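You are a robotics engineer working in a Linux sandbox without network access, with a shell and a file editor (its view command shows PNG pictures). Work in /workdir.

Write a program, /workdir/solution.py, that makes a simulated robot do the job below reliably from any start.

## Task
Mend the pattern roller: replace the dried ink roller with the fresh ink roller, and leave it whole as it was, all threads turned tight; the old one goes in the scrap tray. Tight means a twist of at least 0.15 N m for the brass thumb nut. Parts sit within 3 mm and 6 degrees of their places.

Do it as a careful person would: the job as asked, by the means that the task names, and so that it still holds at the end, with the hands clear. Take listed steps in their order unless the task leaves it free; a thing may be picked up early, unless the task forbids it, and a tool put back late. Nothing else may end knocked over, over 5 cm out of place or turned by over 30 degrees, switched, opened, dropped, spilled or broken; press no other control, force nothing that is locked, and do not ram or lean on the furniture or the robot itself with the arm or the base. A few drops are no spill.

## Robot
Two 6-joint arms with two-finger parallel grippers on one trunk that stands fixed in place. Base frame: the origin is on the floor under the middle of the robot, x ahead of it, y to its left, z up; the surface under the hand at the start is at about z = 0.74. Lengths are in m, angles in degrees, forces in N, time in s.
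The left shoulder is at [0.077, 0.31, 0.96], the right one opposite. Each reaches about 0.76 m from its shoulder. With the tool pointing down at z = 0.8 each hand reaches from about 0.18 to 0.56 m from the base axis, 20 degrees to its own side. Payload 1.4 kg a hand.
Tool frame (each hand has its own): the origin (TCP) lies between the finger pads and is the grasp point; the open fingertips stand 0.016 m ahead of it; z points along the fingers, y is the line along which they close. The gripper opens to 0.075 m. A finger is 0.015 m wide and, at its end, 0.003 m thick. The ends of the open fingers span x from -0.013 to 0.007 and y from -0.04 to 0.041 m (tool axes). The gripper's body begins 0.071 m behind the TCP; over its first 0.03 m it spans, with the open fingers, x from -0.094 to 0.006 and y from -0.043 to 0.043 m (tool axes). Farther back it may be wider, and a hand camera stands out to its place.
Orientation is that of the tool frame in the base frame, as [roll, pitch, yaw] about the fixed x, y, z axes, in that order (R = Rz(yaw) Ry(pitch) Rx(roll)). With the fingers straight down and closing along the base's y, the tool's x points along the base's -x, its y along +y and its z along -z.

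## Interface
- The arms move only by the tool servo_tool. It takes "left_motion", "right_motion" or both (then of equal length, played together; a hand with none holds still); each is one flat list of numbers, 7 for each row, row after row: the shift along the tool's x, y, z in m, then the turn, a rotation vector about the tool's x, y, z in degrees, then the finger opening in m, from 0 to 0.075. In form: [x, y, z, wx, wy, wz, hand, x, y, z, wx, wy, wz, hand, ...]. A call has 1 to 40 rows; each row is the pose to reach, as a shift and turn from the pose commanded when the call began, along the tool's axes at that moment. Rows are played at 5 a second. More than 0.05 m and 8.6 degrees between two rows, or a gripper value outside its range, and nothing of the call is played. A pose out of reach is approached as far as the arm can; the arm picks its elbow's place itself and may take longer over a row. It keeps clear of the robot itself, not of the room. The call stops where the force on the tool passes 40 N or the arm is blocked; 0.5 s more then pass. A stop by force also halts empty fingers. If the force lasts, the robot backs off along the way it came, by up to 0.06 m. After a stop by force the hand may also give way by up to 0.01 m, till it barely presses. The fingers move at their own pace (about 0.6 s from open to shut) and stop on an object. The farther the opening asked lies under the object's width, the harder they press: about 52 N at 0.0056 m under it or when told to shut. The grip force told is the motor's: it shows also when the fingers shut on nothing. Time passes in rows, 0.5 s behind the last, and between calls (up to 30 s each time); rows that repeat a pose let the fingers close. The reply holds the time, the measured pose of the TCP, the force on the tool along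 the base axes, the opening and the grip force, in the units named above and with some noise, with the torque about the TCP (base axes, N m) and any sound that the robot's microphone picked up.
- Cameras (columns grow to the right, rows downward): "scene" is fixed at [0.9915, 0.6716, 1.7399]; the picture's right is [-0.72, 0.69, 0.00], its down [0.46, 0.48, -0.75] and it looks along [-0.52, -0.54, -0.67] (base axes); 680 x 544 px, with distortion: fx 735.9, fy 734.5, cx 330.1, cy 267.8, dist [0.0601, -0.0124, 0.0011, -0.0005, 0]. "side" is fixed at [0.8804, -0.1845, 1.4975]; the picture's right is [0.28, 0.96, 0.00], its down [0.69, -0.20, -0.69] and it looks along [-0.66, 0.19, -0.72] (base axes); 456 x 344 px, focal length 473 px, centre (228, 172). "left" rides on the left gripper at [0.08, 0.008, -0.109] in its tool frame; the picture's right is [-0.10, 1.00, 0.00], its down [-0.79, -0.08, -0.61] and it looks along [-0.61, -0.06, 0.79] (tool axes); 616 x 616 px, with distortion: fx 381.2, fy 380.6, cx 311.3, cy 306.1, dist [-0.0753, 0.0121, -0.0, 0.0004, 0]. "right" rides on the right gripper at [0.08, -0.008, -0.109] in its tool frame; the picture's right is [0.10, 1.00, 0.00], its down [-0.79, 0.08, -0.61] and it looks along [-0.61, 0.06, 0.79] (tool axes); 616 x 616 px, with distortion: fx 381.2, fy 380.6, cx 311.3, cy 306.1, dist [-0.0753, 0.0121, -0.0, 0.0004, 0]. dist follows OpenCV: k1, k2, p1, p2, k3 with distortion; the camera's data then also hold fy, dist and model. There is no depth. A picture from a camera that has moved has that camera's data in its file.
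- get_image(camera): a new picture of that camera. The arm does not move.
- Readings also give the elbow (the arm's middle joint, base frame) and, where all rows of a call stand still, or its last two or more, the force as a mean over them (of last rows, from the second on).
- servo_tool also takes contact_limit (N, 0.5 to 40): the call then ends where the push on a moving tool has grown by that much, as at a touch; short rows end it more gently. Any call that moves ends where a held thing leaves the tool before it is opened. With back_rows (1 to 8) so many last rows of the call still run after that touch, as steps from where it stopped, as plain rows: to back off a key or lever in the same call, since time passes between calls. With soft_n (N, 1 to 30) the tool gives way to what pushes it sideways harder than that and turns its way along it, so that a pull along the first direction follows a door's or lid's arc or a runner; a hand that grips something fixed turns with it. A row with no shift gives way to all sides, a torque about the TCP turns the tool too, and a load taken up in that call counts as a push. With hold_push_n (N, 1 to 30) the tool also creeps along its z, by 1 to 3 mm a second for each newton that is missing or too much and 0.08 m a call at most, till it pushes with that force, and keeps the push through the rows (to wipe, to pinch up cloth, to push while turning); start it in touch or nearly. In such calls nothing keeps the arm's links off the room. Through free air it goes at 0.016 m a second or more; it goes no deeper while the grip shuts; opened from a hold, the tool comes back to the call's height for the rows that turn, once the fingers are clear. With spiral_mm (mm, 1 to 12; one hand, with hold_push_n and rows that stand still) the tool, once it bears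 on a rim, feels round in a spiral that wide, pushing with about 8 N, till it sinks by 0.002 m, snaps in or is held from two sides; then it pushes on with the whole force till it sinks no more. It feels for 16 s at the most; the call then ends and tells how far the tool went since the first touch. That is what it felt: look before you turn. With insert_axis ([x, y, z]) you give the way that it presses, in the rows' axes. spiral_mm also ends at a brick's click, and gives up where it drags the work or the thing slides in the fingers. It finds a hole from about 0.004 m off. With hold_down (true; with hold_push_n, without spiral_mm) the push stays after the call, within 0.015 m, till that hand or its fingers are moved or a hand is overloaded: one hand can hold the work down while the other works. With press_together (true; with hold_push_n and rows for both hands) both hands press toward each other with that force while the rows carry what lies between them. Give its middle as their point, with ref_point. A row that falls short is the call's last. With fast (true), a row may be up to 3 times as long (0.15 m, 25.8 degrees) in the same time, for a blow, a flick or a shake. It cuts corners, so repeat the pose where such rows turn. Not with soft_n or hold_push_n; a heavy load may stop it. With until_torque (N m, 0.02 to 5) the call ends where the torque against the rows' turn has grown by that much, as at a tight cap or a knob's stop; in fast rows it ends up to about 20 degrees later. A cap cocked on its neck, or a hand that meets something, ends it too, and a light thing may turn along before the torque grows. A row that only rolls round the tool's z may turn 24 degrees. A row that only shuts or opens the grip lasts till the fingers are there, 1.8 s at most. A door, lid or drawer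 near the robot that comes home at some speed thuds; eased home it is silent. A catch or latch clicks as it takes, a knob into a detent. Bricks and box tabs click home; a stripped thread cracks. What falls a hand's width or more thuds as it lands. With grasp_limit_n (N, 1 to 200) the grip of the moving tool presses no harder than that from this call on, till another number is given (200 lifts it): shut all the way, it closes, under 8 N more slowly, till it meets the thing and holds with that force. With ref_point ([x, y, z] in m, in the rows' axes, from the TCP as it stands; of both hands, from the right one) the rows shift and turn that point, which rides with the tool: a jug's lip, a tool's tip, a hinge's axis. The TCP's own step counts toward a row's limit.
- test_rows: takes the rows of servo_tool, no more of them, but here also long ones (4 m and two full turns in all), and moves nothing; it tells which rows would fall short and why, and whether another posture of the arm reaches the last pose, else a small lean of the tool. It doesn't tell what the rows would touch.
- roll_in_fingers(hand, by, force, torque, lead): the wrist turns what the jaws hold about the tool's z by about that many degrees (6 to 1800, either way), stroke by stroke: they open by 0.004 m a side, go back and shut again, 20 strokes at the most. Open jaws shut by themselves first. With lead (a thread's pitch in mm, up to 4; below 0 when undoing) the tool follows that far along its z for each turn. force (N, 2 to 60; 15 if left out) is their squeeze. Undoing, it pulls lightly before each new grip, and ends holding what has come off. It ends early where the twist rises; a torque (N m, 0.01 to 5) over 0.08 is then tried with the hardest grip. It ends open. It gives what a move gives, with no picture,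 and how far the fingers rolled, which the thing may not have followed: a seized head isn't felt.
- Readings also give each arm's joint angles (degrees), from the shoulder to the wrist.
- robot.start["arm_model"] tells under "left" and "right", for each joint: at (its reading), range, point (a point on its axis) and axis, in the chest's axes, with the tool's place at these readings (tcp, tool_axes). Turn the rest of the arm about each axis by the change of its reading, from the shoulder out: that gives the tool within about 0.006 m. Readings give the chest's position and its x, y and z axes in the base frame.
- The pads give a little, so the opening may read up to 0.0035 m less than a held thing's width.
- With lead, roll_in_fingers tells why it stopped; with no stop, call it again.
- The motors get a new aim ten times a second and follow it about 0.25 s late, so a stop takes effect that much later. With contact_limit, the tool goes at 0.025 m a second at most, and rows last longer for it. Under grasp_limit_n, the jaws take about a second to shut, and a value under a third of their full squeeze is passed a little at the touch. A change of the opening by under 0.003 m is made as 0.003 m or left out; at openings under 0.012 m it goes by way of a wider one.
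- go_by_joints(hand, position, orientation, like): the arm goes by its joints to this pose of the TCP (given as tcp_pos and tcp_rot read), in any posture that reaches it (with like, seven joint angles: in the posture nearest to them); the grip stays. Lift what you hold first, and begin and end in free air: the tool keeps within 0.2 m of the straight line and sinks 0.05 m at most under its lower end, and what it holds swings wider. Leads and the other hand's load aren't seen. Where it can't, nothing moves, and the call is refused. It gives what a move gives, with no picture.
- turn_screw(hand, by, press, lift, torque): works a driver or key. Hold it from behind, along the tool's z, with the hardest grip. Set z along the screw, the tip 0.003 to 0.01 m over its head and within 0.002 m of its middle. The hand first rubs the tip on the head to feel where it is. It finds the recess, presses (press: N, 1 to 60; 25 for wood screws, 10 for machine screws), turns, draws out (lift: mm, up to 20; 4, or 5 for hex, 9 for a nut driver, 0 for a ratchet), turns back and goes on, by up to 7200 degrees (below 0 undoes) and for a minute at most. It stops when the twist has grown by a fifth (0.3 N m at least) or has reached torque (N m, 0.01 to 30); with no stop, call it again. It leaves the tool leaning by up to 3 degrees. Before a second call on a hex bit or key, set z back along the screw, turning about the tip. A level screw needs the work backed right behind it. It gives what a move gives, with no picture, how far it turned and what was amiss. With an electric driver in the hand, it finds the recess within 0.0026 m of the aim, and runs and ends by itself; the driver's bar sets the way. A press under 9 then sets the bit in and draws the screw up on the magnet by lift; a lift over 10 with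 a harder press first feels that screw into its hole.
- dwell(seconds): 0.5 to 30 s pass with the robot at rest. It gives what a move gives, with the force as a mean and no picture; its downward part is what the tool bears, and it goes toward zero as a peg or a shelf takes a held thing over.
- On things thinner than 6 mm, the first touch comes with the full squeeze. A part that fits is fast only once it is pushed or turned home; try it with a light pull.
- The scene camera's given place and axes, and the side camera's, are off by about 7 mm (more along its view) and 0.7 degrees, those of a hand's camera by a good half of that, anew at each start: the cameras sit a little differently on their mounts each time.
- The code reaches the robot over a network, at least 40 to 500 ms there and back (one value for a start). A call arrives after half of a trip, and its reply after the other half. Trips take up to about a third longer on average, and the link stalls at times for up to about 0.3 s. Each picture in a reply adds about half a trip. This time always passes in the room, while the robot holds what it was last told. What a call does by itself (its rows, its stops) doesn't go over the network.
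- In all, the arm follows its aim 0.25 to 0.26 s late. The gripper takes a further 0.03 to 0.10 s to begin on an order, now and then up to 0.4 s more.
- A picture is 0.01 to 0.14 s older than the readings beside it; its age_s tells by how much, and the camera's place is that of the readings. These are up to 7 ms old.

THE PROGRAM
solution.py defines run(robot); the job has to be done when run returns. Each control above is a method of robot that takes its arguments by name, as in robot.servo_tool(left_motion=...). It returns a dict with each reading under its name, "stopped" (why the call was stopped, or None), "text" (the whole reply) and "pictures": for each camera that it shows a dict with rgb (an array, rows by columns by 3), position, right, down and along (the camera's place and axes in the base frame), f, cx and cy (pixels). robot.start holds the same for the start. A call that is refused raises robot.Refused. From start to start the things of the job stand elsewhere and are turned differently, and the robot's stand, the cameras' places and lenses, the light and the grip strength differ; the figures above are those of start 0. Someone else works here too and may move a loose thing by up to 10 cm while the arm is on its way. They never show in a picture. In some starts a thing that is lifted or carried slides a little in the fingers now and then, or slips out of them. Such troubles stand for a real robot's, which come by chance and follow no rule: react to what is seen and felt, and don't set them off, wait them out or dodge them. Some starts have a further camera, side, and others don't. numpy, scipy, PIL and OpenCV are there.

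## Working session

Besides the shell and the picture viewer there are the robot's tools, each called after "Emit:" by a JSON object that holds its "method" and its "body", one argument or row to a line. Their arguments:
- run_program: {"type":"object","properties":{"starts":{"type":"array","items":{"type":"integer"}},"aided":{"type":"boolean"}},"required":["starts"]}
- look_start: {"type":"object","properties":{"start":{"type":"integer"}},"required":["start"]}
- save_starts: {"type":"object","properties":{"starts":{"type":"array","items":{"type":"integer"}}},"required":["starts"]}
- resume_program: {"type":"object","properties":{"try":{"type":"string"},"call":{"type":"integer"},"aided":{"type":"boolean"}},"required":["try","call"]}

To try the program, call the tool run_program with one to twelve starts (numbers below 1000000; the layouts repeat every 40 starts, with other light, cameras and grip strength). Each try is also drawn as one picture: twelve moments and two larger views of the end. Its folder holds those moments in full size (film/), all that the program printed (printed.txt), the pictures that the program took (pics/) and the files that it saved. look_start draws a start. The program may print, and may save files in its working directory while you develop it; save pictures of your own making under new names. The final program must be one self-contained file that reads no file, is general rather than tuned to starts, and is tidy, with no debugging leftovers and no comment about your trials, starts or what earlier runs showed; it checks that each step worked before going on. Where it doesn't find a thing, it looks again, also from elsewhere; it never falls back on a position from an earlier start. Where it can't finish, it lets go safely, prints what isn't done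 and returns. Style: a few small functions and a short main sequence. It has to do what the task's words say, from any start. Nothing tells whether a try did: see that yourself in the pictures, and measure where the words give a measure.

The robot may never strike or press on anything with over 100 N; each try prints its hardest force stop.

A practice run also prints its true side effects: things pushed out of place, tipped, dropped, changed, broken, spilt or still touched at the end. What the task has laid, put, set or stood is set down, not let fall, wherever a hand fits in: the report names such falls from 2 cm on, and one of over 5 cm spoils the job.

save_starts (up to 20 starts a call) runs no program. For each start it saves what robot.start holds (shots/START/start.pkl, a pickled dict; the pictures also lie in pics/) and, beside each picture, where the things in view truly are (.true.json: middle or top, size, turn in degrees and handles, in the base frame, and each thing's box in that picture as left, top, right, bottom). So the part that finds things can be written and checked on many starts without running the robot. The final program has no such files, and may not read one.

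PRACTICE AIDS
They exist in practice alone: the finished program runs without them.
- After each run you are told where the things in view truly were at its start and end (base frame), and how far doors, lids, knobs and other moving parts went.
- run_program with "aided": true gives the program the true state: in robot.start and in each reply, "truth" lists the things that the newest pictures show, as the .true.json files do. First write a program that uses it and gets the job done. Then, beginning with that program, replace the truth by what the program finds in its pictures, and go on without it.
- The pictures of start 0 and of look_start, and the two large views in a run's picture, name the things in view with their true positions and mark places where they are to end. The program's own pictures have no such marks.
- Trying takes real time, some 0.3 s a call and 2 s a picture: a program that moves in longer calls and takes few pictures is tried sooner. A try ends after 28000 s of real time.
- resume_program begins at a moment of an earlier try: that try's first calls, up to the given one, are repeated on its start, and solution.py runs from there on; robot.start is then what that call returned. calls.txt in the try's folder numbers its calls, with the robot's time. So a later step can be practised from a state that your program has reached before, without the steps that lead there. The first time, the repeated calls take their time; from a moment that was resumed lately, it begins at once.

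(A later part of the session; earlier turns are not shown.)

Emit:
{"method": "run_program", "body": {
  "starts": [4002,4004,4009,4011,4016,4019,4022,4025,4029,4032,4036,4039]
}}

```text
start 4002: the program ran to its end; ended at 885 s after 394 calls; force stops 0; side effects: none; picture: runs/037_start4002/film.png
truly, at the start (base frame, m): stamp wheel middle [0.42, 0.145, 0.77], turned -90.0 degrees; fresh ink roller middle [0.427, 0.206, 0.762], turned -89.0 degrees; side plate middle [0.42, 0.099, 0.788], turned -90.0 degrees; brass thumb nut middle [0.42, 0.057, 0.796], turned -90.0 degrees; dried ink roller middle [0.42, 0.101, 0.77], turned -90.0 degrees; roller scrap top [0.345, -0.115, 0.753], turned -90.0 degrees; scrap tray middle [0.345, -0.115, 0.761], turned -90.0 degrees; pattern roller board middle [0.36, 0.05, 0.75], turned -90.0 degrees; roller frame middle [0.42, 0.053, 0.775], turned -90.0 degrees; ink pad middle [0.57, 0.33, 0.748], turned -90.0 degrees; word stamp middle [0.52, -0.18, 0.777], turned -90.0 degrees; craft mat middle [0.57, 0.07, 0.741], turned -90.0 degrees; word stamp middle [0.52, -0.28, 0.777], turned -90.0 degrees; card offcut middle [0.6, -0.115, 0.741], turned -168.0 degrees; ink pad middle [0.57, 0.47, 0.748], turned -90.0 degrees; marker middle [0.625, -0.23, 0.747], turned -96.0 degrees
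truly, at the end (base frame, m): stamp wheel middle [0.421, 0.145, 0.77], turned -91.0 degrees; fresh ink roller middle [0.42, 0.102, 0.77], turned -90.0 degrees; side plate middle [0.421, 0.1, 0.788], turned -90.0 degrees; brass thumb nut middle [0.42, 0.057, 0.796], turned 101.0 degrees; dried ink roller middle [0.344, -0.116, 0.766], turned -89.0 degrees; roller scrap top [0.345, -0.115, 0.753], turned -90.0 degrees; chipboard tag middle [0.494, -0.42, 0.8], turned -90.0 degrees; chipboard tag middle [0.516, -0.42, 0.8], turned -90.0 degrees; chipboard tag middle [0.538, -0.42, 0.8], turned -90.0 degrees; tag rack middle [0.53, -0.42, 0.759], turned -90.0 degrees; word stamp middle [0.52, -0.28, 0.777], turned -90.0 degrees; scrap tray middle [0.345, -0.115, 0.761], turned -90.0 degrees; ink pad middle [0.57, 0.47, 0.748], turned -90.0 degrees; ink pad middle [0.57, 0.33, 0.748], turned -90.0 degrees; word stamp middle [0.52, -0.18, 0.777], turned -90.0 degrees; note card middle [0.517, 0.62, 0.741], turned -90.0 degrees
The thumb nut bears a twist of 0.28 N m.
The pattern roller is mended and the dried roller lies in the scrap tray.

start 4004: the program ran to its end; ended at 950 s after 437 calls; force stops 0; side effects: none; picture: runs/037_start4004/film.png
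truly, at the start (base frame, m): stamp wheel middle [0.47, 0.045, 0.77], turned -90.0 degrees; fresh ink roller middle [0.335, 0.133, 0.762], turned -179.0 degrees; side plate middle [0.47, -0.001, 0.788], turned -90.0 degrees; brass thumb nut middle [0.47, -0.043, 0.796], turned -90.0 degrees; dried ink roller middle [0.47, 0.001, 0.77], turned -90.0 degrees; roller scrap top [0.395, -0.215, 0.753], turned -90.0 degrees; scrap tray middle [0.395, -0.215, 0.761], turned -90.0 degrees; pattern roller board middle [0.41, -0.05, 0.75], turned -90.0 degrees; roller frame middle [0.47, -0.047, 0.775], turned -90.0 degrees; word stamp middle [0.57, -0.28, 0.777], turned -90.0 degrees; ink pad middle [0.62, 0.23, 0.748], turned -90.0 degrees; word stamp middle [0.57, -0.38, 0.777], turned -90.0 degrees; craft mat middle [0.62, -0.03, 0.741], turned -90.0 degrees; card offcut middle [0.65, -0.215, 0.741], turned -168.0 degrees; ink pad middle [0.62, 0.37, 0.748], turned -90.0 degrees
truly, at the end (base frame, m): stamp wheel middle [0.471, 0.045, 0.77], turned -91.0 degrees; fresh ink roller middle [0.471, 0.001, 0.77], turned 180.0 degrees; side plate middle [0.471, -0.002, 0.788], turned -91.0 degrees; brass thumb nut middle [0.47, -0.043, 0.796], turned 101.0 degrees; dried ink roller middle [0.398, -0.218, 0.766], turned -90.0 degrees; roller scrap top [0.395, -0.215, 0.753], turned -90.0 degrees; scrap tray middle [0.395, -0.215, 0.761], turned -90.0 degrees; glitter jar middle [0.42, 0.66, 0.768], turned -80.0 degrees; word stamp middle [0.57, -0.38, 0.777], turned -90.0 degrees; word stamp middle [0.57, -0.28, 0.777], turned -90.0 degrees; note card middle [0.567, 0.52, 0.741], turned -90.0 degrees; ink pad middle [0.62, 0.37, 0.748], turned -90.0 degrees; pattern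 roller board middle [0.41, -0.05, 0.75], turned -90.0 degrees
truly, parts that move: tag punch lever turns from 0 (shut) to 26 (open) degrees: -0 at the start, -0 to -0 on the way, -0 at the end
The thumb nut bears a twist of 0.30 N m.
The pattern roller is mended and the dried roller lies in the scrap tray.

start 4009: the program ran to its end; ended at 921 s after 426 calls; force stops 0; side effects: none; picture: runs/037_start4009/film.png
truly, at the start (base frame, m): stamp wheel middle [0.37, 0.145, 0.77], turned -90.0 degrees; fresh ink roller middle [0.315, 0.143, 0.762], turned 91.0 degrees; side plate middle [0.37, 0.099, 0.788], turned -90.0 degrees; brass thumb nut middle [0.37, 0.057, 0.796], turned -90.0 degrees; dried ink roller middle [0.37, 0.101, 0.77], turned -90.0 degrees; roller scrap top [0.295, -0.115, 0.753], turned -90.0 degrees; scrap tray middle [0.295, -0.115, 0.761], turned -90.0 degrees; roller frame middle [0.37, 0.053, 0.775], turned -90.0 degrees; pattern roller board middle [0.31, 0.05, 0.75], turned -90.0 degrees; ink pad middle [0.52, 0.33, 0.748], turned -90.0 degrees; craft mat middle [0.52, 0.07, 0.741], turned -90.0 degrees; word stamp middle [0.47, -0.18, 0.777], turned -90.0 degrees; word stamp middle [0.47, -0.28, 0.777], turned -90.0 degrees; ink pad middle [0.52, 0.47, 0.748], turned -90.0 degrees; card offcut middle [0.55, -0.115, 0.741], turned -168.0 degrees; marker middle [0.575, -0.23, 0.747], turned -96.0 degrees
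truly, at the end (base frame, m): stamp wheel middle [0.371, 0.145, 0.77], turned -90.0 degrees; fresh ink roller middle [0.371, 0.101, 0.77], turned 14.0 degrees; side plate middle [0.37, 0.099, 0.788], turned -90.0 degrees; brass thumb nut middle [0.37, 0.057, 0.796], turned 107.0 degrees; dried ink roller middle [0.298, -0.114, 0.766], turned -87.0 degrees; roller scrap top [0.295, -0.115, 0.753], turned -90.0 degrees; chipboard tag middle [0.445, -0.42, 0.8], turned -90.0 degrees; chipboard tag middle [0.467, -0.42, 0.8], turned -90.0 degrees; chipboard tag middle [0.489, -0.42, 0.8], turned -90.0 degrees; tag rack middle [0.48, -0.42, 0.759], turned -90.0 degrees; chipboard tag middle [0.515, -0.42, 0.8], turned -90.0 degrees; word stamp middle [0.47, -0.28, 0.777], turned -90.0 degrees; ink pad middle [0.52, 0.33, 0.748], turned -90.0 degrees; scrap tray middle [0.295, -0.115, 0.761], turned -90.0 degrees; ink pad middle [0.52, 0.47, 0.748], turned -90.0 degrees; word stamp middle [0.47, -0.18, 0.777], turned -90.0 degrees
truly, parts that move: tag punch lever turns from 0 (shut) to 26 (open) degrees: -0 at the start, -0 to -0 on the way, -0 at the end
The thumb nut bears a twist of 0.29 N m.
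The pattern roller is mended and the dried roller lies in the scrap tray.

start 4011: the program ran to its end; ended at 920 s after 397 calls; force stops 0; side effects: none; picture: runs/037_start4011/film.png
truly, at the start (base frame, m): stamp wheel middle [0.47, 0.145, 0.77], turned -90.0 degrees; fresh ink roller middle [0.361, 0.189, 0.762], turned 50.0 degrees; side plate middle [0.47, 0.099, 0.788], turned -90.0 degrees; brass thumb nut middle [0.47, 0.057, 0.796], turned -90.0 degrees; dried ink roller middle [0.47, 0.101, 0.77], turned -90.0 degrees; roller scrap top [0.395, -0.115, 0.753], turned -90.0 degrees; roller frame middle [0.47, 0.053, 0.775], turned -90.0 degrees; pattern roller board middle [0.41, 0.05, 0.75], turned -90.0 degrees; scrap tray middle [0.395, -0.115, 0.761], turned -90.0 degrees; ink pad middle [0.62, 0.33, 0.748], turned -90.0 degrees; craft mat middle [0.62, 0.07, 0.741], turned -90.0 degrees; ink pad middle [0.62, 0.47, 0.748], turned -90.0 degrees; word stamp middle [0.57, -0.18, 0.777], turned -90.0 degrees
truly, at the end (base frame, m): stamp wheel middle [0.47, 0.145, 0.77], turned -90.0 degrees; fresh ink roller middle [0.47, 0.101, 0.77], turned 46.0 degrees; side plate middle [0.47, 0.099, 0.788], turned -90.0 degrees; brass thumb nut middle [0.47, 0.057, 0.796], turned 103.0 degrees; dried ink roller middle [0.395, -0.116, 0.766], turned -56.0 degrees; roller scrap top [0.395, -0.115, 0.753], turned -90.0 degrees; chipboard tag middle [0.544, -0.42, 0.8], turned -90.0 degrees; chipboard tag middle [0.566, -0.42, 0.8], turned -90.0 degrees; chipboard tag middle [0.588, -0.42, 0.8], turned -90.0 degrees; tag rack middle [0.58, -0.42, 0.759], turned -90.0 degrees; scrap tray middle [0.395, -0.115, 0.761], turned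 -90.0 degrees; word stamp middle [0.57, -0.28, 0.777], turned -90.0 degrees; ink pad middle [0.62, 0.33, 0.748], turned -90.0 degrees; ink pad middle [0.62, 0.47, 0.748], turned -90.0 degrees; pattern roller board middle [0.41, 0.05, 0.75], turned -90.0 degrees; card rack middle [0.6, -0.59, 0.759], turned -90.0 degrees
The thumb nut bears a twist of 0.30 N m.
The pattern roller is mended and the dried roller lies in the scrap tray.

start 4016: the program ran to its end; ended at 1949 s after 1133 calls; force stops 0; side effects: none; picture: runs/037_start4016/film.png
truly, at the start (base frame, m): stamp wheel middle [0.42, 0.045, 0.77], turned -90.0 degrees; fresh ink roller middle [0.319, 0.073, 0.762], turned -90.0 degrees; side plate middle [0.42, -0.001, 0.788], turned -90.0 degrees; brass thumb nut middle [0.42, -0.043, 0.796], turned -90.0 degrees; dried ink roller middle [0.42, 0.001, 0.77], turned -90.0 degrees; roller scrap top [0.345, -0.215, 0.753], turned -90.0 degrees; roller frame middle [0.42, -0.047, 0.775], turned -90.0 degrees; pattern roller board middle [0.36, -0.05, 0.75], turned -90.0 degrees; scrap tray middle [0.345, -0.215, 0.761], turned -90.0 degrees; ink pad middle [0.57, 0.23, 0.748], turned -90.0 degrees; craft mat middle [0.57, -0.03, 0.741], turned -90.0 degrees; word stamp middle [0.52, -0.28, 0.777], turned -90.0 degrees; ink pad middle [0.57, 0.37, 0.748], turned -90.0 degrees
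truly, at the end (base frame, m): stamp wheel middle [0.421, 0.044, 0.77], turned -94.0 degrees; fresh ink roller middle [0.421, 0.0, 0.77], turned -96.0 degrees; side plate middle [0.421, -0.002, 0.788], turned -91.0 degrees; brass thumb nut middle [0.421, -0.044, 0.796], turned 95.0 degrees; dried ink roller middle [0.346, -0.215, 0.766], turned -89.0 degrees; roller scrap top [0.346, -0.216, 0.753], turned -90.0 degrees; scrap tray middle [0.346, -0.216, 0.761], turned -90.0 degrees; chipboard tag middle [0.494, -0.52, 0.8], turned -90.0 degrees; chipboard tag middle [0.516, -0.52, 0.8], turned -90.0 degrees; word stamp middle [0.52, -0.38, 0.777], turned -90.0 degrees; glitter jar middle [0.37, 0.66, 0.768], turned -80.0 degrees; chipboard tag middle [0.538, -0.52, 0.8], turned -90.0 degrees; word stamp middle [0.52, -0.28, 0.777], turned -90.0 degrees; tag rack middle [0.53, -0.52, 0.759], turned -90.0 degrees; glue bottle middle [0.45, 0.65, 0.8], turned -110.0 degrees; chipboard tag middle [0.565, -0.52, 0.8], turned -90.0 degrees
truly, parts that move: tag punch lever turns from 0 (shut) to 26 (open) degrees: -0 at the start, -0 to -0 on the way, -0 at the end
The thumb nut bears a twist of 0.29 N m.
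The pattern roller is mended and the dried roller lies in the scrap tray.

start 4019: the program ran to its end; ended at 994 s after 453 calls; force stops 0; side effects: none; picture: runs/037_start4019/film.png
truly, at the start (base frame, m): stamp wheel middle [0.42, 0.095, 0.77], turned -90.0 degrees; fresh ink roller middle [0.263, 0.111, 0.762], turned -83.0 degrees; side plate middle [0.42, 0.049, 0.788], turned -90.0 degrees; brass thumb nut middle [0.42, 0.007, 0.796], turned -90.0 degrees; dried ink roller middle [0.42, 0.051, 0.77], turned -90.0 degrees; roller scrap top [0.345, -0.165, 0.753], turned -90.0 degrees; scrap tray middle [0.345, -0.165, 0.761], turned -90.0 degrees; pattern roller board middle [0.36, 0.0, 0.75], turned -90.0 degrees; roller frame middle [0.42, 0.003, 0.775], turned -90.0 degrees; word stamp middle [0.52, -0.23, 0.777], turned -90.0 degrees; craft mat middle [0.57, 0.02, 0.741], turned -90.0 degrees; ink pad middle [0.57, 0.28, 0.748], turned -90.0 degrees; word stamp middle [0.52, -0.33, 0.777], turned -90.0 degrees; card offcut middle [0.6, -0.165, 0.741], turned -168.0 degrees; marker middle [0.625, -0.28, 0.747], turned -96.0 degrees; ink pad middle [0.57, 0.42, 0.748], turned -90.0 degrees
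truly, at the end (base frame, m): stamp wheel middle [0.421, 0.095, 0.77], turned -91.0 degrees; fresh ink roller middle [0.421, 0.052, 0.77], turned -83.0 degrees; side plate middle [0.42, 0.05, 0.788], turned -91.0 degrees; brass thumb nut middle [0.42, 0.007, 0.796], turned 99.0 degrees; dried ink roller middle [0.348, -0.167, 0.766], turned -88.0 degrees; roller scrap top [0.345, -0.165, 0.753], turned -90.0 degrees; chipboard tag middle [0.494, -0.47, 0.8], turned -90.0 degrees; chipboard tag middle [0.516, -0.47, 0.8], turned -90.0 degrees; chipboard tag middle [0.538, -0.47, 0.8], turned -90.0 degrees; scrap tray middle [0.345, -0.165, 0.761], turned -90.0 degrees; word stamp middle [0.52, -0.33, 0.777], turned -90.0 degrees; tag rack middle [0.53, -0.47, 0.759], turned -90.0 degrees; chipboard tag middle [0.565, -0.47, 0.8], turned -90.0 degrees; word stamp middle [0.52, -0.23, 0.777], turned -90.0 degrees; ink pad middle [0.57, 0.42, 0.748], turned -90.0 degrees; ink pad middle [0.57, 0.28, 0.748], turned -90.0 degrees
truly, parts that move: tag punch lever turns from 0 (shut) to 26 (open) degrees: -0 at the start, -0 to -0 on the way, -0 at the end
The thumb nut slipped out of the fingers.
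The thumb nut bears a twist of 0.30 N m.
The pattern roller is mended and the dried roller lies in the scrap tray.

start 4022: the program ran to its end; ended at 906 s after 406 calls; force stops 0; side effects: none; picture: runs/037_start4022/film.png
truly, at the start (base frame, m): stamp wheel middle [0.37, -0.005, 0.77], turned -90.0 degrees; fresh ink roller middle [0.409, 0.065, 0.762], turned -146.0 degrees; side plate middle [0.37, -0.051, 0.788], turned -90.0 degrees; brass thumb nut middle [0.37, -0.093, 0.796], turned -90.0 degrees; dried ink roller middle [0.37, -0.049, 0.77], turned -90.0 degrees; roller scrap top [0.295, -0.265, 0.753], turned -90.0 degrees; scrap tray middle [0.295, -0.265, 0.761], turned -90.0 degrees; roller frame middle [0.37, -0.097, 0.775], turned -90.0 degrees; pattern roller board middle [0.31, -0.1, 0.75], turned -90.0 degrees; word stamp middle [0.47, -0.33, 0.777], turned -90.0 degrees; craft mat middle [0.52, -0.08, 0.741], turned -90.0 degrees; card offcut middle [0.55, -0.265, 0.741], turned -168.0 degrees; word stamp middle [0.47, -0.43, 0.777], turned -90.0 degrees; ink pad middle [0.52, 0.18, 0.748], turned -90.0 degrees; marker middle [0.575, -0.38, 0.747], turned -96.0 degrees; eyelet press handle middle [0.733, -0.27, 0.988], turned to -0.0 degrees (shut 0.0, open 60.0)
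truly, at the end (base frame, m): stamp wheel middle [0.371, -0.005, 0.77], turned -91.0 degrees; fresh ink roller middle [0.371, -0.049, 0.77], turned -148.0 degrees; side plate middle [0.371, -0.051, 0.788], turned -91.0 degrees; brass thumb nut middle [0.37, -0.093, 0.796], turned 97.0 degrees; dried ink roller middle [0.295, -0.264, 0.766], turned -90.0 degrees; roller scrap top [0.295, -0.265, 0.753], turned -90.0 degrees; scrap tray middle [0.295, -0.265, 0.761], turned -90.0 degrees; glitter jar middle [0.32, 0.61, 0.768], turned -80.0 degrees; word stamp middle [0.47, -0.43, 0.777], turned -90.0 degrees; glue bottle middle [0.4, 0.6, 0.8], turned -110.0 degrees; word stamp middle [0.47, -0.33, 0.777], turned -90.0 degrees; chipboard tag middle [0.445, -0.57, 0.8], turned -90.0 degrees; note card middle [0.467, 0.47, 0.741], turned -90.0 degrees; chipboard tag middle [0.467, -0.57, 0.8], turned -90.0 degrees; chipboard tag middle [0.489, -0.57, 0.8], turned -90.0 degrees; ink pad middle [0.52, 0.32, 0.748], turned -90.0 degrees
truly, parts that move: eyelet press handle turns from 0 (shut) to 60 (open) degrees: -0 at the start, -0 to -0 on the way, -0 at the end
The thumb nut bears a twist of 0.30 N m.
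The pattern roller is mended and the dried roller lies in the scrap tray.

start 4025: the program ran to its end; ended at 826 s after 440 calls; force stops 0; side effects: none; picture: runs/037_start4025/film.png
truly, at the start (base frame, m): stamp wheel middle [0.37, 0.145, 0.77], turned -90.0 degrees; fresh ink roller middle [0.344, 0.216, 0.762], turned 98.0 degrees; side plate middle [0.37, 0.099, 0.788], turned -90.0 degrees; brass thumb nut middle [0.37, 0.057, 0.796], turned -90.0 degrees; dried ink roller middle [0.37, 0.101, 0.77], turned -90.0 degrees; roller scrap top [0.295, -0.115, 0.753], turned -90.0 degrees; scrap tray middle [0.295, -0.115, 0.761], turned -90.0 degrees; pattern roller board middle [0.31, 0.05, 0.75], turned -90.0 degrees; roller frame middle [0.37, 0.053, 0.775], turned -90.0 degrees; word stamp middle [0.47, -0.18, 0.777], turned -90.0 degrees; ink pad middle [0.52, 0.33, 0.748], turned -90.0 degrees; word stamp middle [0.47, -0.28, 0.777], turned -90.0 degrees; craft mat middle [0.52, 0.07, 0.741], turned -90.0 degrees; card offcut middle [0.55, -0.115, 0.741], turned -168.0 degrees; ink pad middle [0.52, 0.47, 0.748], turned -90.0 degrees; marker middle [0.575, -0.23, 0.747], turned -96.0 degrees
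truly, at the end (base frame, m): stamp wheel middle [0.371, 0.145, 0.77], turned -90.0 degrees; fresh ink roller middle [0.371, 0.102, 0.77], turned 97.0 degrees; side plate middle [0.371, 0.099, 0.788], turned -90.0 degrees; brass thumb nut middle [0.37, 0.057, 0.796], turned 102.0 degrees; dried ink roller middle [0.301, -0.116, 0.766], turned -89.0 degrees; roller scrap top [0.296, -0.115, 0.753], turned -90.0 degrees; chipboard tag middle [0.444, -0.42, 0.8], turned -90.0 degrees; chipboard tag middle [0.466, -0.42, 0.8], turned -90.0 degrees; chipboard tag middle [0.488, -0.42, 0.8], turned -90.0 degrees; tag rack middle [0.48, -0.42, 0.759], turned -90.0 degrees; chipboard tag middle [0.515, -0.42, 0.8], turned -90.0 degrees; word stamp middle [0.47, -0.28, 0.777], turned -90.0 degrees; ink pad middle [0.52, 0.33, 0.748], turned -90.0 degrees; ink pad middle [0.52, 0.47, 0.748], turned -90.0 degrees; scrap tray middle [0.296, -0.115, 0.761], turned -90.0 degrees; word stamp middle [0.47, -0.18, 0.777], turned -90.0 degrees
The thumb nut bears a twist of 0.28 N m.
The pattern roller is mended and the dried roller lies in the scrap tray.

start 4029: the program ran to its end; ended at 761 s after 401 calls; force stops 0; side effects: none; picture: runs/037_start4029/film.png
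truly, at the start (base frame, m): stamp wheel middle [0.42, 0.195, 0.77], turned -90.0 degrees; fresh ink roller middle [0.334, 0.189, 0.762], turned 63.0 degrees; side plate middle [0.42, 0.149, 0.788], turned -90.0 degrees; brass thumb nut middle [0.42, 0.107, 0.796], turned -90.0 degrees; dried ink roller middle [0.42, 0.151, 0.77], turned -90.0 degrees; roller scrap top [0.345, -0.065, 0.753], turned -90.0 degrees; scrap tray middle [0.345, -0.065, 0.761], turned -90.0 degrees; pattern roller board middle [0.36, 0.1, 0.75], turned -90.0 degrees; roller frame middle [0.42, 0.103, 0.775], turned -90.0 degrees; word stamp middle [0.52, -0.13, 0.777], turned -90.0 degrees; ink pad middle [0.57, 0.38, 0.748], turned -90.0 degrees; word stamp middle [0.52, -0.23, 0.777], turned -90.0 degrees; craft mat middle [0.57, 0.12, 0.741], turned -90.0 degrees; card offcut middle [0.6, -0.065, 0.741], turned -168.0 degrees; ink pad middle [0.57, 0.52, 0.748], turned -90.0 degrees; marker middle [0.625, -0.18, 0.747], turned -96.0 degrees
truly, at the end (base frame, m): stamp wheel middle [0.421, 0.194, 0.77], turned -91.0 degrees; fresh ink roller middle [0.42, 0.151, 0.77], turned 62.0 degrees; side plate middle [0.421, 0.149, 0.788], turned -91.0 degrees; brass thumb nut middle [0.42, 0.106, 0.796], turned 100.0 degrees; dried ink roller middle [0.344, -0.066, 0.766], turned -90.0 degrees; roller scrap top [0.345, -0.065, 0.753], turned -90.0 degrees; chipboard tag middle [0.494, -0.37, 0.8], turned -90.0 degrees; chipboard tag middle [0.516, -0.37, 0.8], turned -90.0 degrees; chipboard tag middle [0.538, -0.37, 0.8], turned -90.0 degrees; tag rack middle [0.53, -0.37, 0.759], turned -90.0 degrees; chipboard tag middle [0.565, -0.37, 0.8], turned -90.0 degrees; pattern roller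 board middle [0.36, 0.1, 0.75], turned -90.0 degrees; word stamp middle [0.52, -0.23, 0.777], turned -90.0 degrees; ink pad middle [0.57, 0.38, 0.748], turned -90.0 degrees; roller frame middle [0.42, 0.102, 0.775], turned -91.0 degrees; scrap tray middle [0.345, -0.065, 0.761], turned -90.0 degrees
truly, parts that move: tag punch lever turns from 0 (shut) to 26 (open) degrees: -0 at the start, -0 to -0 on the way, -0 at the end
The thumb nut bears a twist of 0.30 N m.
The pattern roller is mended and the dried roller lies in the scrap tray.

start 4032: the program ran to its end; ended at 834 s after 451 calls; force stops 0; side effects: none; picture: runs/037_start4032/film.png
truly, at the start (base frame, m): stamp wheel middle [0.47, 0.045, 0.77], turned -90.0 degrees; fresh ink roller middle [0.364, 0.09, 0.762], turned 89.0 degrees; side plate middle [0.47, -0.001, 0.788], turned -90.0 degrees; brass thumb nut middle [0.47, -0.043, 0.796], turned -90.0 degrees; dried ink roller middle [0.47, 0.001, 0.77], turned -90.0 degrees; roller scrap top [0.395, -0.215, 0.753], turned -90.0 degrees; scrap tray middle [0.395, -0.215, 0.761], turned -90.0 degrees; pattern roller board middle [0.41, -0.05, 0.75], turned -90.0 degrees; roller frame middle [0.47, -0.047, 0.775], turned -90.0 degrees; glitter jar middle [0.42, 0.66, 0.768], turned -80.0 degrees; glue bottle middle [0.5, 0.65, 0.8], turned -110.0 degrees; word stamp middle [0.57, -0.28, 0.777], turned -90.0 degrees; note card middle [0.567, 0.52, 0.741], turned -90.0 degrees; word stamp middle [0.57, -0.38, 0.777], turned -90.0 degrees; ink pad middle [0.62, 0.37, 0.748], turned -90.0 degrees; craft mat middle [0.62, -0.03, 0.741], turned -90.0 degrees
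truly, at the end (base frame, m): stamp wheel middle [0.47, 0.044, 0.77], turned -91.0 degrees; fresh ink roller middle [0.47, 0.001, 0.77], turned 88.0 degrees; side plate middle [0.47, -0.001, 0.788], turned -91.0 degrees; brass thumb nut middle [0.47, -0.044, 0.796], turned 96.0 degrees; dried ink roller middle [0.395, -0.215, 0.766], turned -83.0 degrees; roller scrap top [0.395, -0.215, 0.753], turned -90.0 degrees; scrap tray middle [0.395, -0.215, 0.761], turned -90.0 degrees; chipboard tag middle [0.544, -0.52, 0.8], turned -90.0 degrees; word stamp middle [0.57, -0.38, 0.777], turned -90.0 degrees; chipboard tag middle [0.566, -0.52, 0.8], turned -90.0 degrees; word stamp middle [0.57, -0.28, 0.777], turned -90.0 degrees; chipboard tag middle [0.588, -0.52, 0.8], turned -90.0 degrees; tag rack middle [0.58, -0.52, 0.759], turned -90.0 degrees; ink pad middle [0.62, 0.37, 0.748], turned -90.0 degrees; pattern roller board middle [0.41, -0.05, 0.75], turned -90.0 degrees
truly, parts that move: tag punch lever turns from 0 (shut) to 26 (open) degrees: -0 at the start, -0 to -0 on the way, -0 at the end
The thumb nut slipped out of the fingers.
The thumb nut bears a twist of 0.29 N m.
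The pattern roller is mended and the dried roller lies in the scrap tray.

start 4036: the program ran to its end; ended at 933 s after 514 calls; force stops 0; side effects: none; picture: runs/037_start4036/film.png
truly, at the start (base frame, m): stamp wheel middle [0.52, 0.095, 0.77], turned -90.0 degrees; fresh ink roller middle [0.463, 0.031, 0.762], turned -141.0 degrees; side plate middle [0.52, 0.049, 0.788], turned -90.0 degrees; brass thumb nut middle [0.52, 0.007, 0.796], turned -90.0 degrees; dried ink roller middle [0.52, 0.051, 0.77], turned -90.0 degrees; roller scrap top [0.445, -0.165, 0.753], turned -90.0 degrees; scrap tray middle [0.445, -0.165, 0.761], turned -90.0 degrees; pattern roller board middle [0.46, 0.0, 0.75], turned -90.0 degrees; roller frame middle [0.52, 0.003, 0.775], turned -90.0 degrees; word stamp middle [0.62, -0.23, 0.777], turned -90.0 degrees; word stamp middle [0.62, -0.33, 0.777], turned -90.0 degrees; craft mat middle [0.67, 0.02, 0.741], turned -90.0 degrees; ink pad middle [0.67, 0.28, 0.748], turned -90.0 degrees
truly, at the end (base frame, m): stamp wheel middle [0.521, 0.095, 0.77], turned -90.0 degrees; fresh ink roller middle [0.52, 0.051, 0.77], turned 137.0 degrees; side plate middle [0.52, 0.049, 0.788], turned -91.0 degrees; brass thumb nut middle [0.52, 0.007, 0.796], turned 76.0 degrees; dried ink roller middle [0.445, -0.169, 0.766], turned -69.0 degrees; roller scrap top [0.445, -0.165, 0.753], turned -90.0 degrees; scrap tray middle [0.445, -0.165, 0.761], turned -90.0 degrees; chipboard tag middle [0.594, -0.47, 0.8], turned -90.0 degrees; chipboard tag middle [0.616, -0.47, 0.8], turned -90.0 degrees; chipboard tag middle [0.638, -0.47, 0.8], turned -90.0 degrees; word stamp middle [0.62, -0.33, 0.777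], turned -90.0 degrees
truly, parts that move: tag punch lever turns from 0 (shut) to 26 (open) degrees: -0 at the start, -0 to -0 on the way, -0 at the end
The thumb nut bears a twist of 0.33 N m.
The pattern roller is mended and the dried roller lies in the scrap tray.

start 4039: the program ran to its end; ended at 779 s after 405 calls; force stops 0; side effects: none; picture: runs/037_start4039/film.png
truly, at the start (base frame, m): stamp wheel middle [0.47, 0.045, 0.77], turned -90.0 degrees; fresh ink roller middle [0.361, 0.165, 0.762], turned 74.0 degrees; side plate middle [0.47, -0.001, 0.788], turned -90.0 degrees; brass thumb nut middle [0.47, -0.043, 0.796], turned -90.0 degrees; dried ink roller middle [0.47, 0.001, 0.77], turned -90.0 degrees; roller scrap top [0.395, -0.215, 0.753], turned -90.0 degrees; scrap tray middle [0.395, -0.215, 0.761], turned -90.0 degrees; pattern roller board middle [0.41, -0.05, 0.75], turned -90.0 degrees; roller frame middle [0.47, -0.047, 0.775], turned -90.0 degrees; word stamp middle [0.57, -0.28, 0.777], turned -90.0 degrees; craft mat middle [0.62, -0.03, 0.741], turned -90.0 degrees; word stamp middle [0.57, -0.38, 0.777], turned -90.0 degrees; card offcut middle [0.65, -0.215, 0.741], turned -168.0 degrees
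truly, at the end (base frame, m): stamp wheel middle [0.471, 0.046, 0.77], turned -91.0 degrees; fresh ink roller middle [0.471, 0.002, 0.77], turned 74.0 degrees; side plate middle [0.47, 0.0, 0.788], turned -91.0 degrees; brass thumb nut middle [0.47, -0.042, 0.796], turned 96.0 degrees; dried ink roller middle [0.394, -0.215, 0.766], turned -90.0 degrees; roller scrap top [0.395, -0.215, 0.753], turned -90.0 degrees; scrap tray middle [0.395, -0.215, 0.761], turned -90.0 degrees; chipboard tag middle [0.544, -0.52, 0.8], turned -90.0 degrees; glitter jar middle [0.42, 0.66, 0.768], turned -80.0 degrees; word stamp middle [0.57, -0.38, 0.777], turned -90.0 degrees; word stamp middle [0.57, -0.28, 0.777], turned -90.0 degrees; glue bottle middle [0.5, 0.65, 0.8], turned -110.0 degrees; tag rack middle [0.58, -0.52, 0.759], turned -90.0 degrees; note card middle [0.567, 0.52, 0.741], turned -90.0 degrees; ink pad middle [0.62, 0.37, 0.748], turned -90.0 degrees; ink pad middle [0.62, 0.23, 0.748], turned -90.0 degrees
truly, parts that move: tag punch lever turns from 0 (shut) to 26 (open) degrees: -0 at the start, -0 to -0 on the way, -0 at the end
The thumb nut bears a twist of 0.29 N m.
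The pattern roller is mended and the dried roller lies in the scrap tray.
```

View /workdir/runs/037_start4016/film.png

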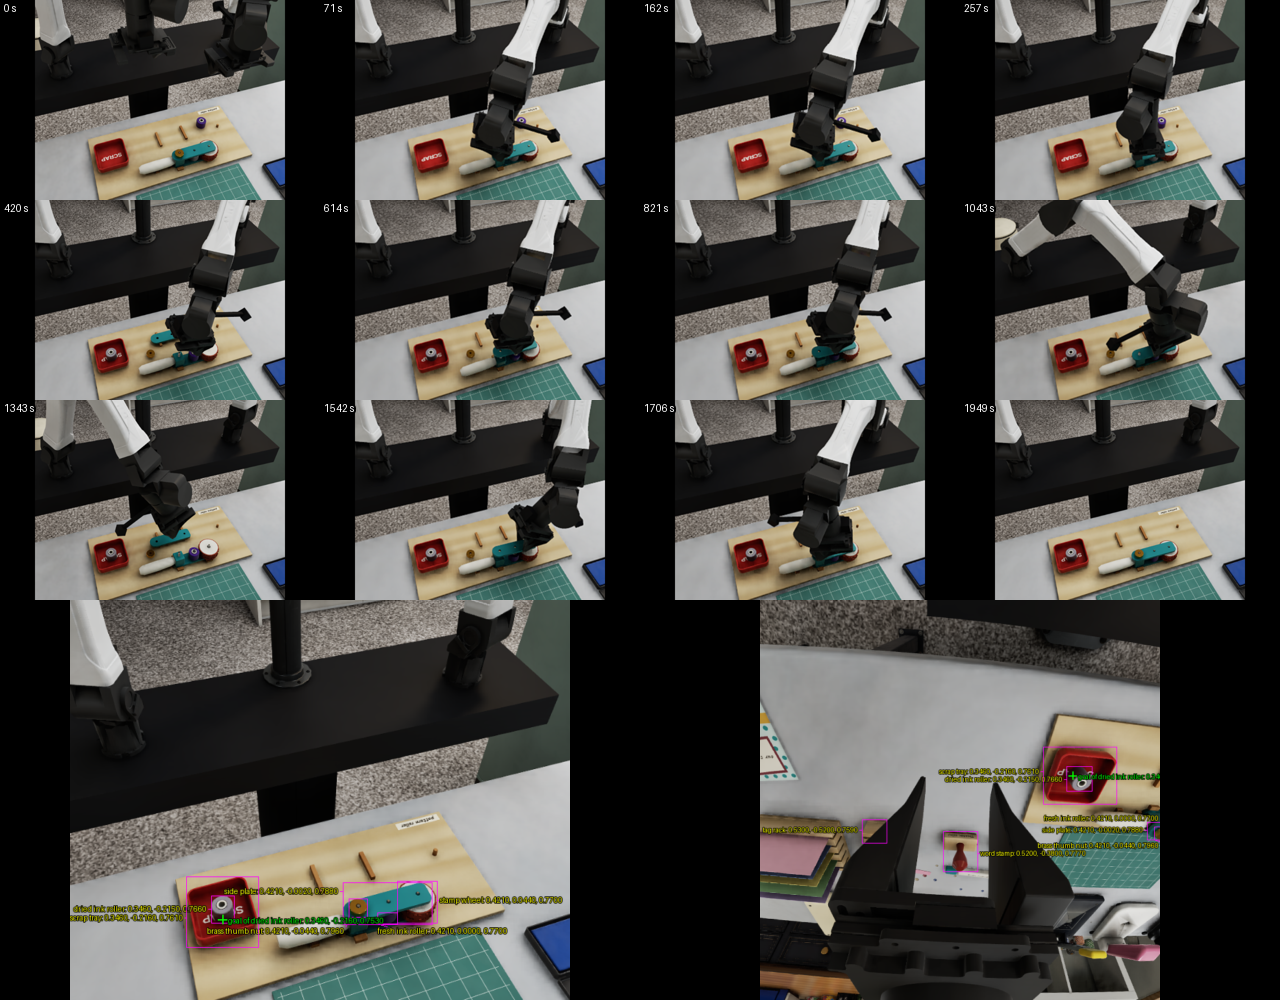

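```bash
cd /workdir/runs/037_start4016; ls; ls pics | wc -l; head -c 1500 calls.txt; echo; wc calls.txt; cat printed.txt
```

```text
calls.txt
film
film.png
pics
printed.txt
solution.py
788
1 4.3 s servo_tool
2 7.1 s servo_tool
3 7.2 s get_image
4 7.3 s get_image
5 7.8 s get_image
6 13.5 s servo_tool
7 18.6 s servo_tool
8 18.6 s get_image
9 18.8 s get_image
10 19.5 s get_image
11 25.4 s servo_tool
12 30.4 s servo_tool
13 31.9 s servo_tool
14 32.0 s get_image
15 34.2 s servo_tool
16 35.3 s servo_tool
17 35.4 s get_image
18 38.1 s servo_tool
19 38.2 s get_image
20 41.0 s servo_tool
21 41.0 s get_image
22 43.8 s servo_tool
23 43.9 s get_image
24 45.9 s servo_tool
25 47.6 s servo_tool
26 52.8 s servo_tool
27 54.1 s servo_tool
28 57.1 s servo_tool
29 57.2 s get_image
30 58.5 s servo_tool
31 60.3 s servo_tool
32 65.5 s servo_tool
33 66.8 s servo_tool
34 69.8 s servo_tool
35 69.9 s get_image
36 71.2 s servo_tool
37 73.0 s servo_tool
38 78.2 s servo_tool
39 79.9 s servo_tool
40 82.9 s servo_tool
41 83.0 s get_image
42 84.3 s servo_tool
43 86.1 s servo_tool
44 91.3 s servo_tool
45 93.0 s servo_tool
46 96.0 s servo_tool
47 96.1 s get_image
48 97.5 s servo_tool
49 99.2 s servo_tool
50 104.4 s servo_tool
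51 106.2 s servo_tool
52 109.1 s servo_tool
53 109.2 s get_image
54 110.6 s servo_tool
55 112.3 s servo_tool
56 117.5 s servo_tool
57 119.3 s servo_tool
58 122.2 s servo_tool
59 122.3 s get_image
60 123.7 s servo_tool
61 125.4 s servo_tool
62 130.6 s servo_tool
63 132.8 s servo_tool
64 135.8 s servo_tool
65 135.8 s get_image
66 137.2 s servo_tool
67 139.0 s servo_tool
68 144.1 s servo_tool
69 145.9 s servo_tool
70 148.9 s servo_tool
71 148.9 s get_image
72 150.3 s servo_too
 1133  4532 26183 calls.txt
The thumb nut bears a twist of 0.29 N m.
The pattern roller is mended and the dried roller lies in the scrap tray.
```

```bash
cd /workdir/runs/037_start4016; ls pics | sed -n 1,12p; python3 - <<'EOF'
import json,glob,re
calls=[l.split() for l in open('calls.txt')]
t={int(c[0]):float(c[1]) for c in calls}
imgs=[int(c[0]) for c in calls if c[3]=='get_image']
fs=sorted(glob.glob('pics/*.png'))
print(len(imgs),len(fs))
print(json.load(open(fs[20].replace('.png','.json'))).keys())
out=[]
for f in fs:
    j=json.load(open(f.replace('.png','.json')))
    out.append((f[5:-4],[round(x*1000) for x in j['position']]))
for o in out[85:200]: print(o[0],*o[1],end=' | ')
EOF
cat /workdir/dev/rp.py | head -40
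```

```text
000_left.json
000_left.png
000_right.json
000_right.png
000_scene.json
000_scene.png
000_side.json
000_side.png
004_left.json
004_left.png
005_left.json
005_left.png
390 394
dict_keys(['position', 'right', 'down', 'along', 'f', 'cx', 'cy', 'fy', 'dist', 'model', 'age_s'])
177_right 434 -112 929 | 181_right 433 -109 899 | 183_right 434 -109 887 | 185_right 434 -108 886 | 186_right 434 -108 886 | 189_right 434 -108 887 | 191_right 434 -108 891 | 196_right 344 -138 885 | 202_right 344 -140 890 | 203_scene 772 -232 1418 | 207_right 437 -109 911 | 210_right 434 -107 901 | 212_right 435 -107 869 | 215_right 434 -106 868 | 216_right 434 -106 868 | 218_right 434 -107 869 | 220_right 434 -106 873 | 225_right 356 -325 891 | 227_right 360 -322 886 | 233_right 360 -322 893 | 234_scene 772 -232 1418 | 238_left 334 184 902 | 241_left 332 180 892 | 244_left 332 180 859 | 246_left 333 180 858 | 250_left 434 109 916 | 252_left 434 110 904 | 254_left 433 110 906 | 256_left 433 109 904 | 259_left 433 109 866 | 262_left 433 109 898 | 263_scene 772 -232 1418 | 267_right 347 -142 895 | 272_right 347 -139 871 | 274_right 348 -138 857 | 279_right 345 -139 857 | 283_right 437 -110 919 | 285_right 437 -110 903 | 287_right 437 -109 904 | 290_right 437 -110 904 | 292_right 437 -109 890 | 295_right 436 -109 901 | 297_right 436 -113 898 | 299_right 436 -116 895 | 301_right 437 -116 892 | 303_right 437 -116 892 | 306_right 437 -118 891 | 309_right 437 -118 890 | 311_right 437 -118 890 | 314_right 437 -120 892 | 316_right 436 -120 890 | 318_right 437 -120 887 | 320_right 437 -119 887 | 325_right 348 -154 860 | 331_right 348 -154 867 | 332_scene 772 -232 1418 | 336_left 350 77 900 | 340_left 346 75 871 | 342_left 346 75 858 | 345_left 346 73 858 | 349_left 440 109 921 | 351_left 437 106 906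 | 353_left 436 107 904 | 355_left 436 105 905 | 357_left 435 106 904 | 359_left 434 107 905 | 361_left 435 107 904 | 363_left 434 107 905 | 366_left 434 107 905 | 368_left 434 108 905 | 370_left 434 109 906 | 372_left 434 109 904 | 374_left 434 109 903 | 377_left 434 110 904 | 379_left 434 110 903 | 381_left 434 110 903 | 384_left 434 106 906 | 386_left 434 107 905 | 389_left 434 106 904 | 392_left 434 106 907 | 394_left 434 106 906 | 396_left 434 106 906 | 401_left 351 70 888 | 406_left 353 69 898 | 407_scene 772 -232 1418 | 411_right 360 -151 886 | 414_right 356 -149 857 | 416_right 357 -149 843 | 418_right 358 -149 842 | 422_right 442 -120 904 | 425_right 437 -120 890 | 427_right 436 -119 889 | 429_right 436 -119 890 | 431_right 437 -119 889 | 433_right 436 -119 890 | 435_right 437 -119 887 | 437_right 436 -119 887 | 440_right 436 -119 888 | 442_right 436 -120 886 | 444_right 437 -117 873 | 447_right 436 -121 885 | 449_right 436 -122 884 | 452_right 438 -122 882 | 454_right 437 -122 883 | 457_right 436 -123 884 | 459_right 436 -123 882 | 461_right 436 -123 882 | 466_right 364 -156 854 | 471_right 362 -157 860 | 472_scene 772 -232 1418 | 476_left 367 87 890 | 479_left 360 83 862 | 481_left 359 83 847 | 487_left 360 83 849 | 491_left 438 118 910 | from load import *
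# rebuilds the bench as believed at a look of a run
_C={}
def state(run,call):
    if run not in _C: _C.clear(); _C[run]=calls(run),pickle.load(open(rundir(run)+'/kept.pkl','rb'))
    L,K=_C[run]; k=[k for k in K if k['call']==call][0]
    b=Bench(Replay(L[0][2])); b.work,b.frame,b.loose,b.mounted=k['work'],k['frame'],dict(k['loose']),dict(k['mounted'])
    pic=Picture(data(L[call][2]['pictures'][k['side']])); pic.place=k['mount']
    for points in fingers(k['opening']): cv2.fillPoly(pic.free,[pic.pixels(points[:9]).round().astype(np.int32)],0)
    pic.free[400:]=0; pic.free=cv2.erode(pic.free,np.ones((7,7),np.uint8)); pic.place=k['cam']
    return b,pic,k
```

```bash
cd /workdir; mkdir -p v; cat > dev/mg.py <<'EOF'
import sys,glob,cv2,numpy as np
run=sys.argv[1]; ims=[]
for c in sys.argv[2:]:
    f=glob.glob(f'/workdir/runs/{run}/pics/{int(c):03d}_*.png')[0]
    im=cv2.imread(f)
    if 'scene' not in f: im=im[90:420,110:520]
    im=cv2.resize(im,(615,495),interpolation=cv2.INTER_CUBIC)
    cv2.putText(im,c,(5,20),0,0.7,(0,255,255),2); ims.append(im)
while len(ims)%3: ims.append(ims[0]*0)
cv2.imwrite('/workdir/v/m.png',np.vstack([np.hstack(ims[i:i+3]) for i in range(0,len(ims),3)]))
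EOF
python3 dev/mg.py 037_start4016 279 283 290 292 297 303 311 320 325
```

```text
(no output)
```

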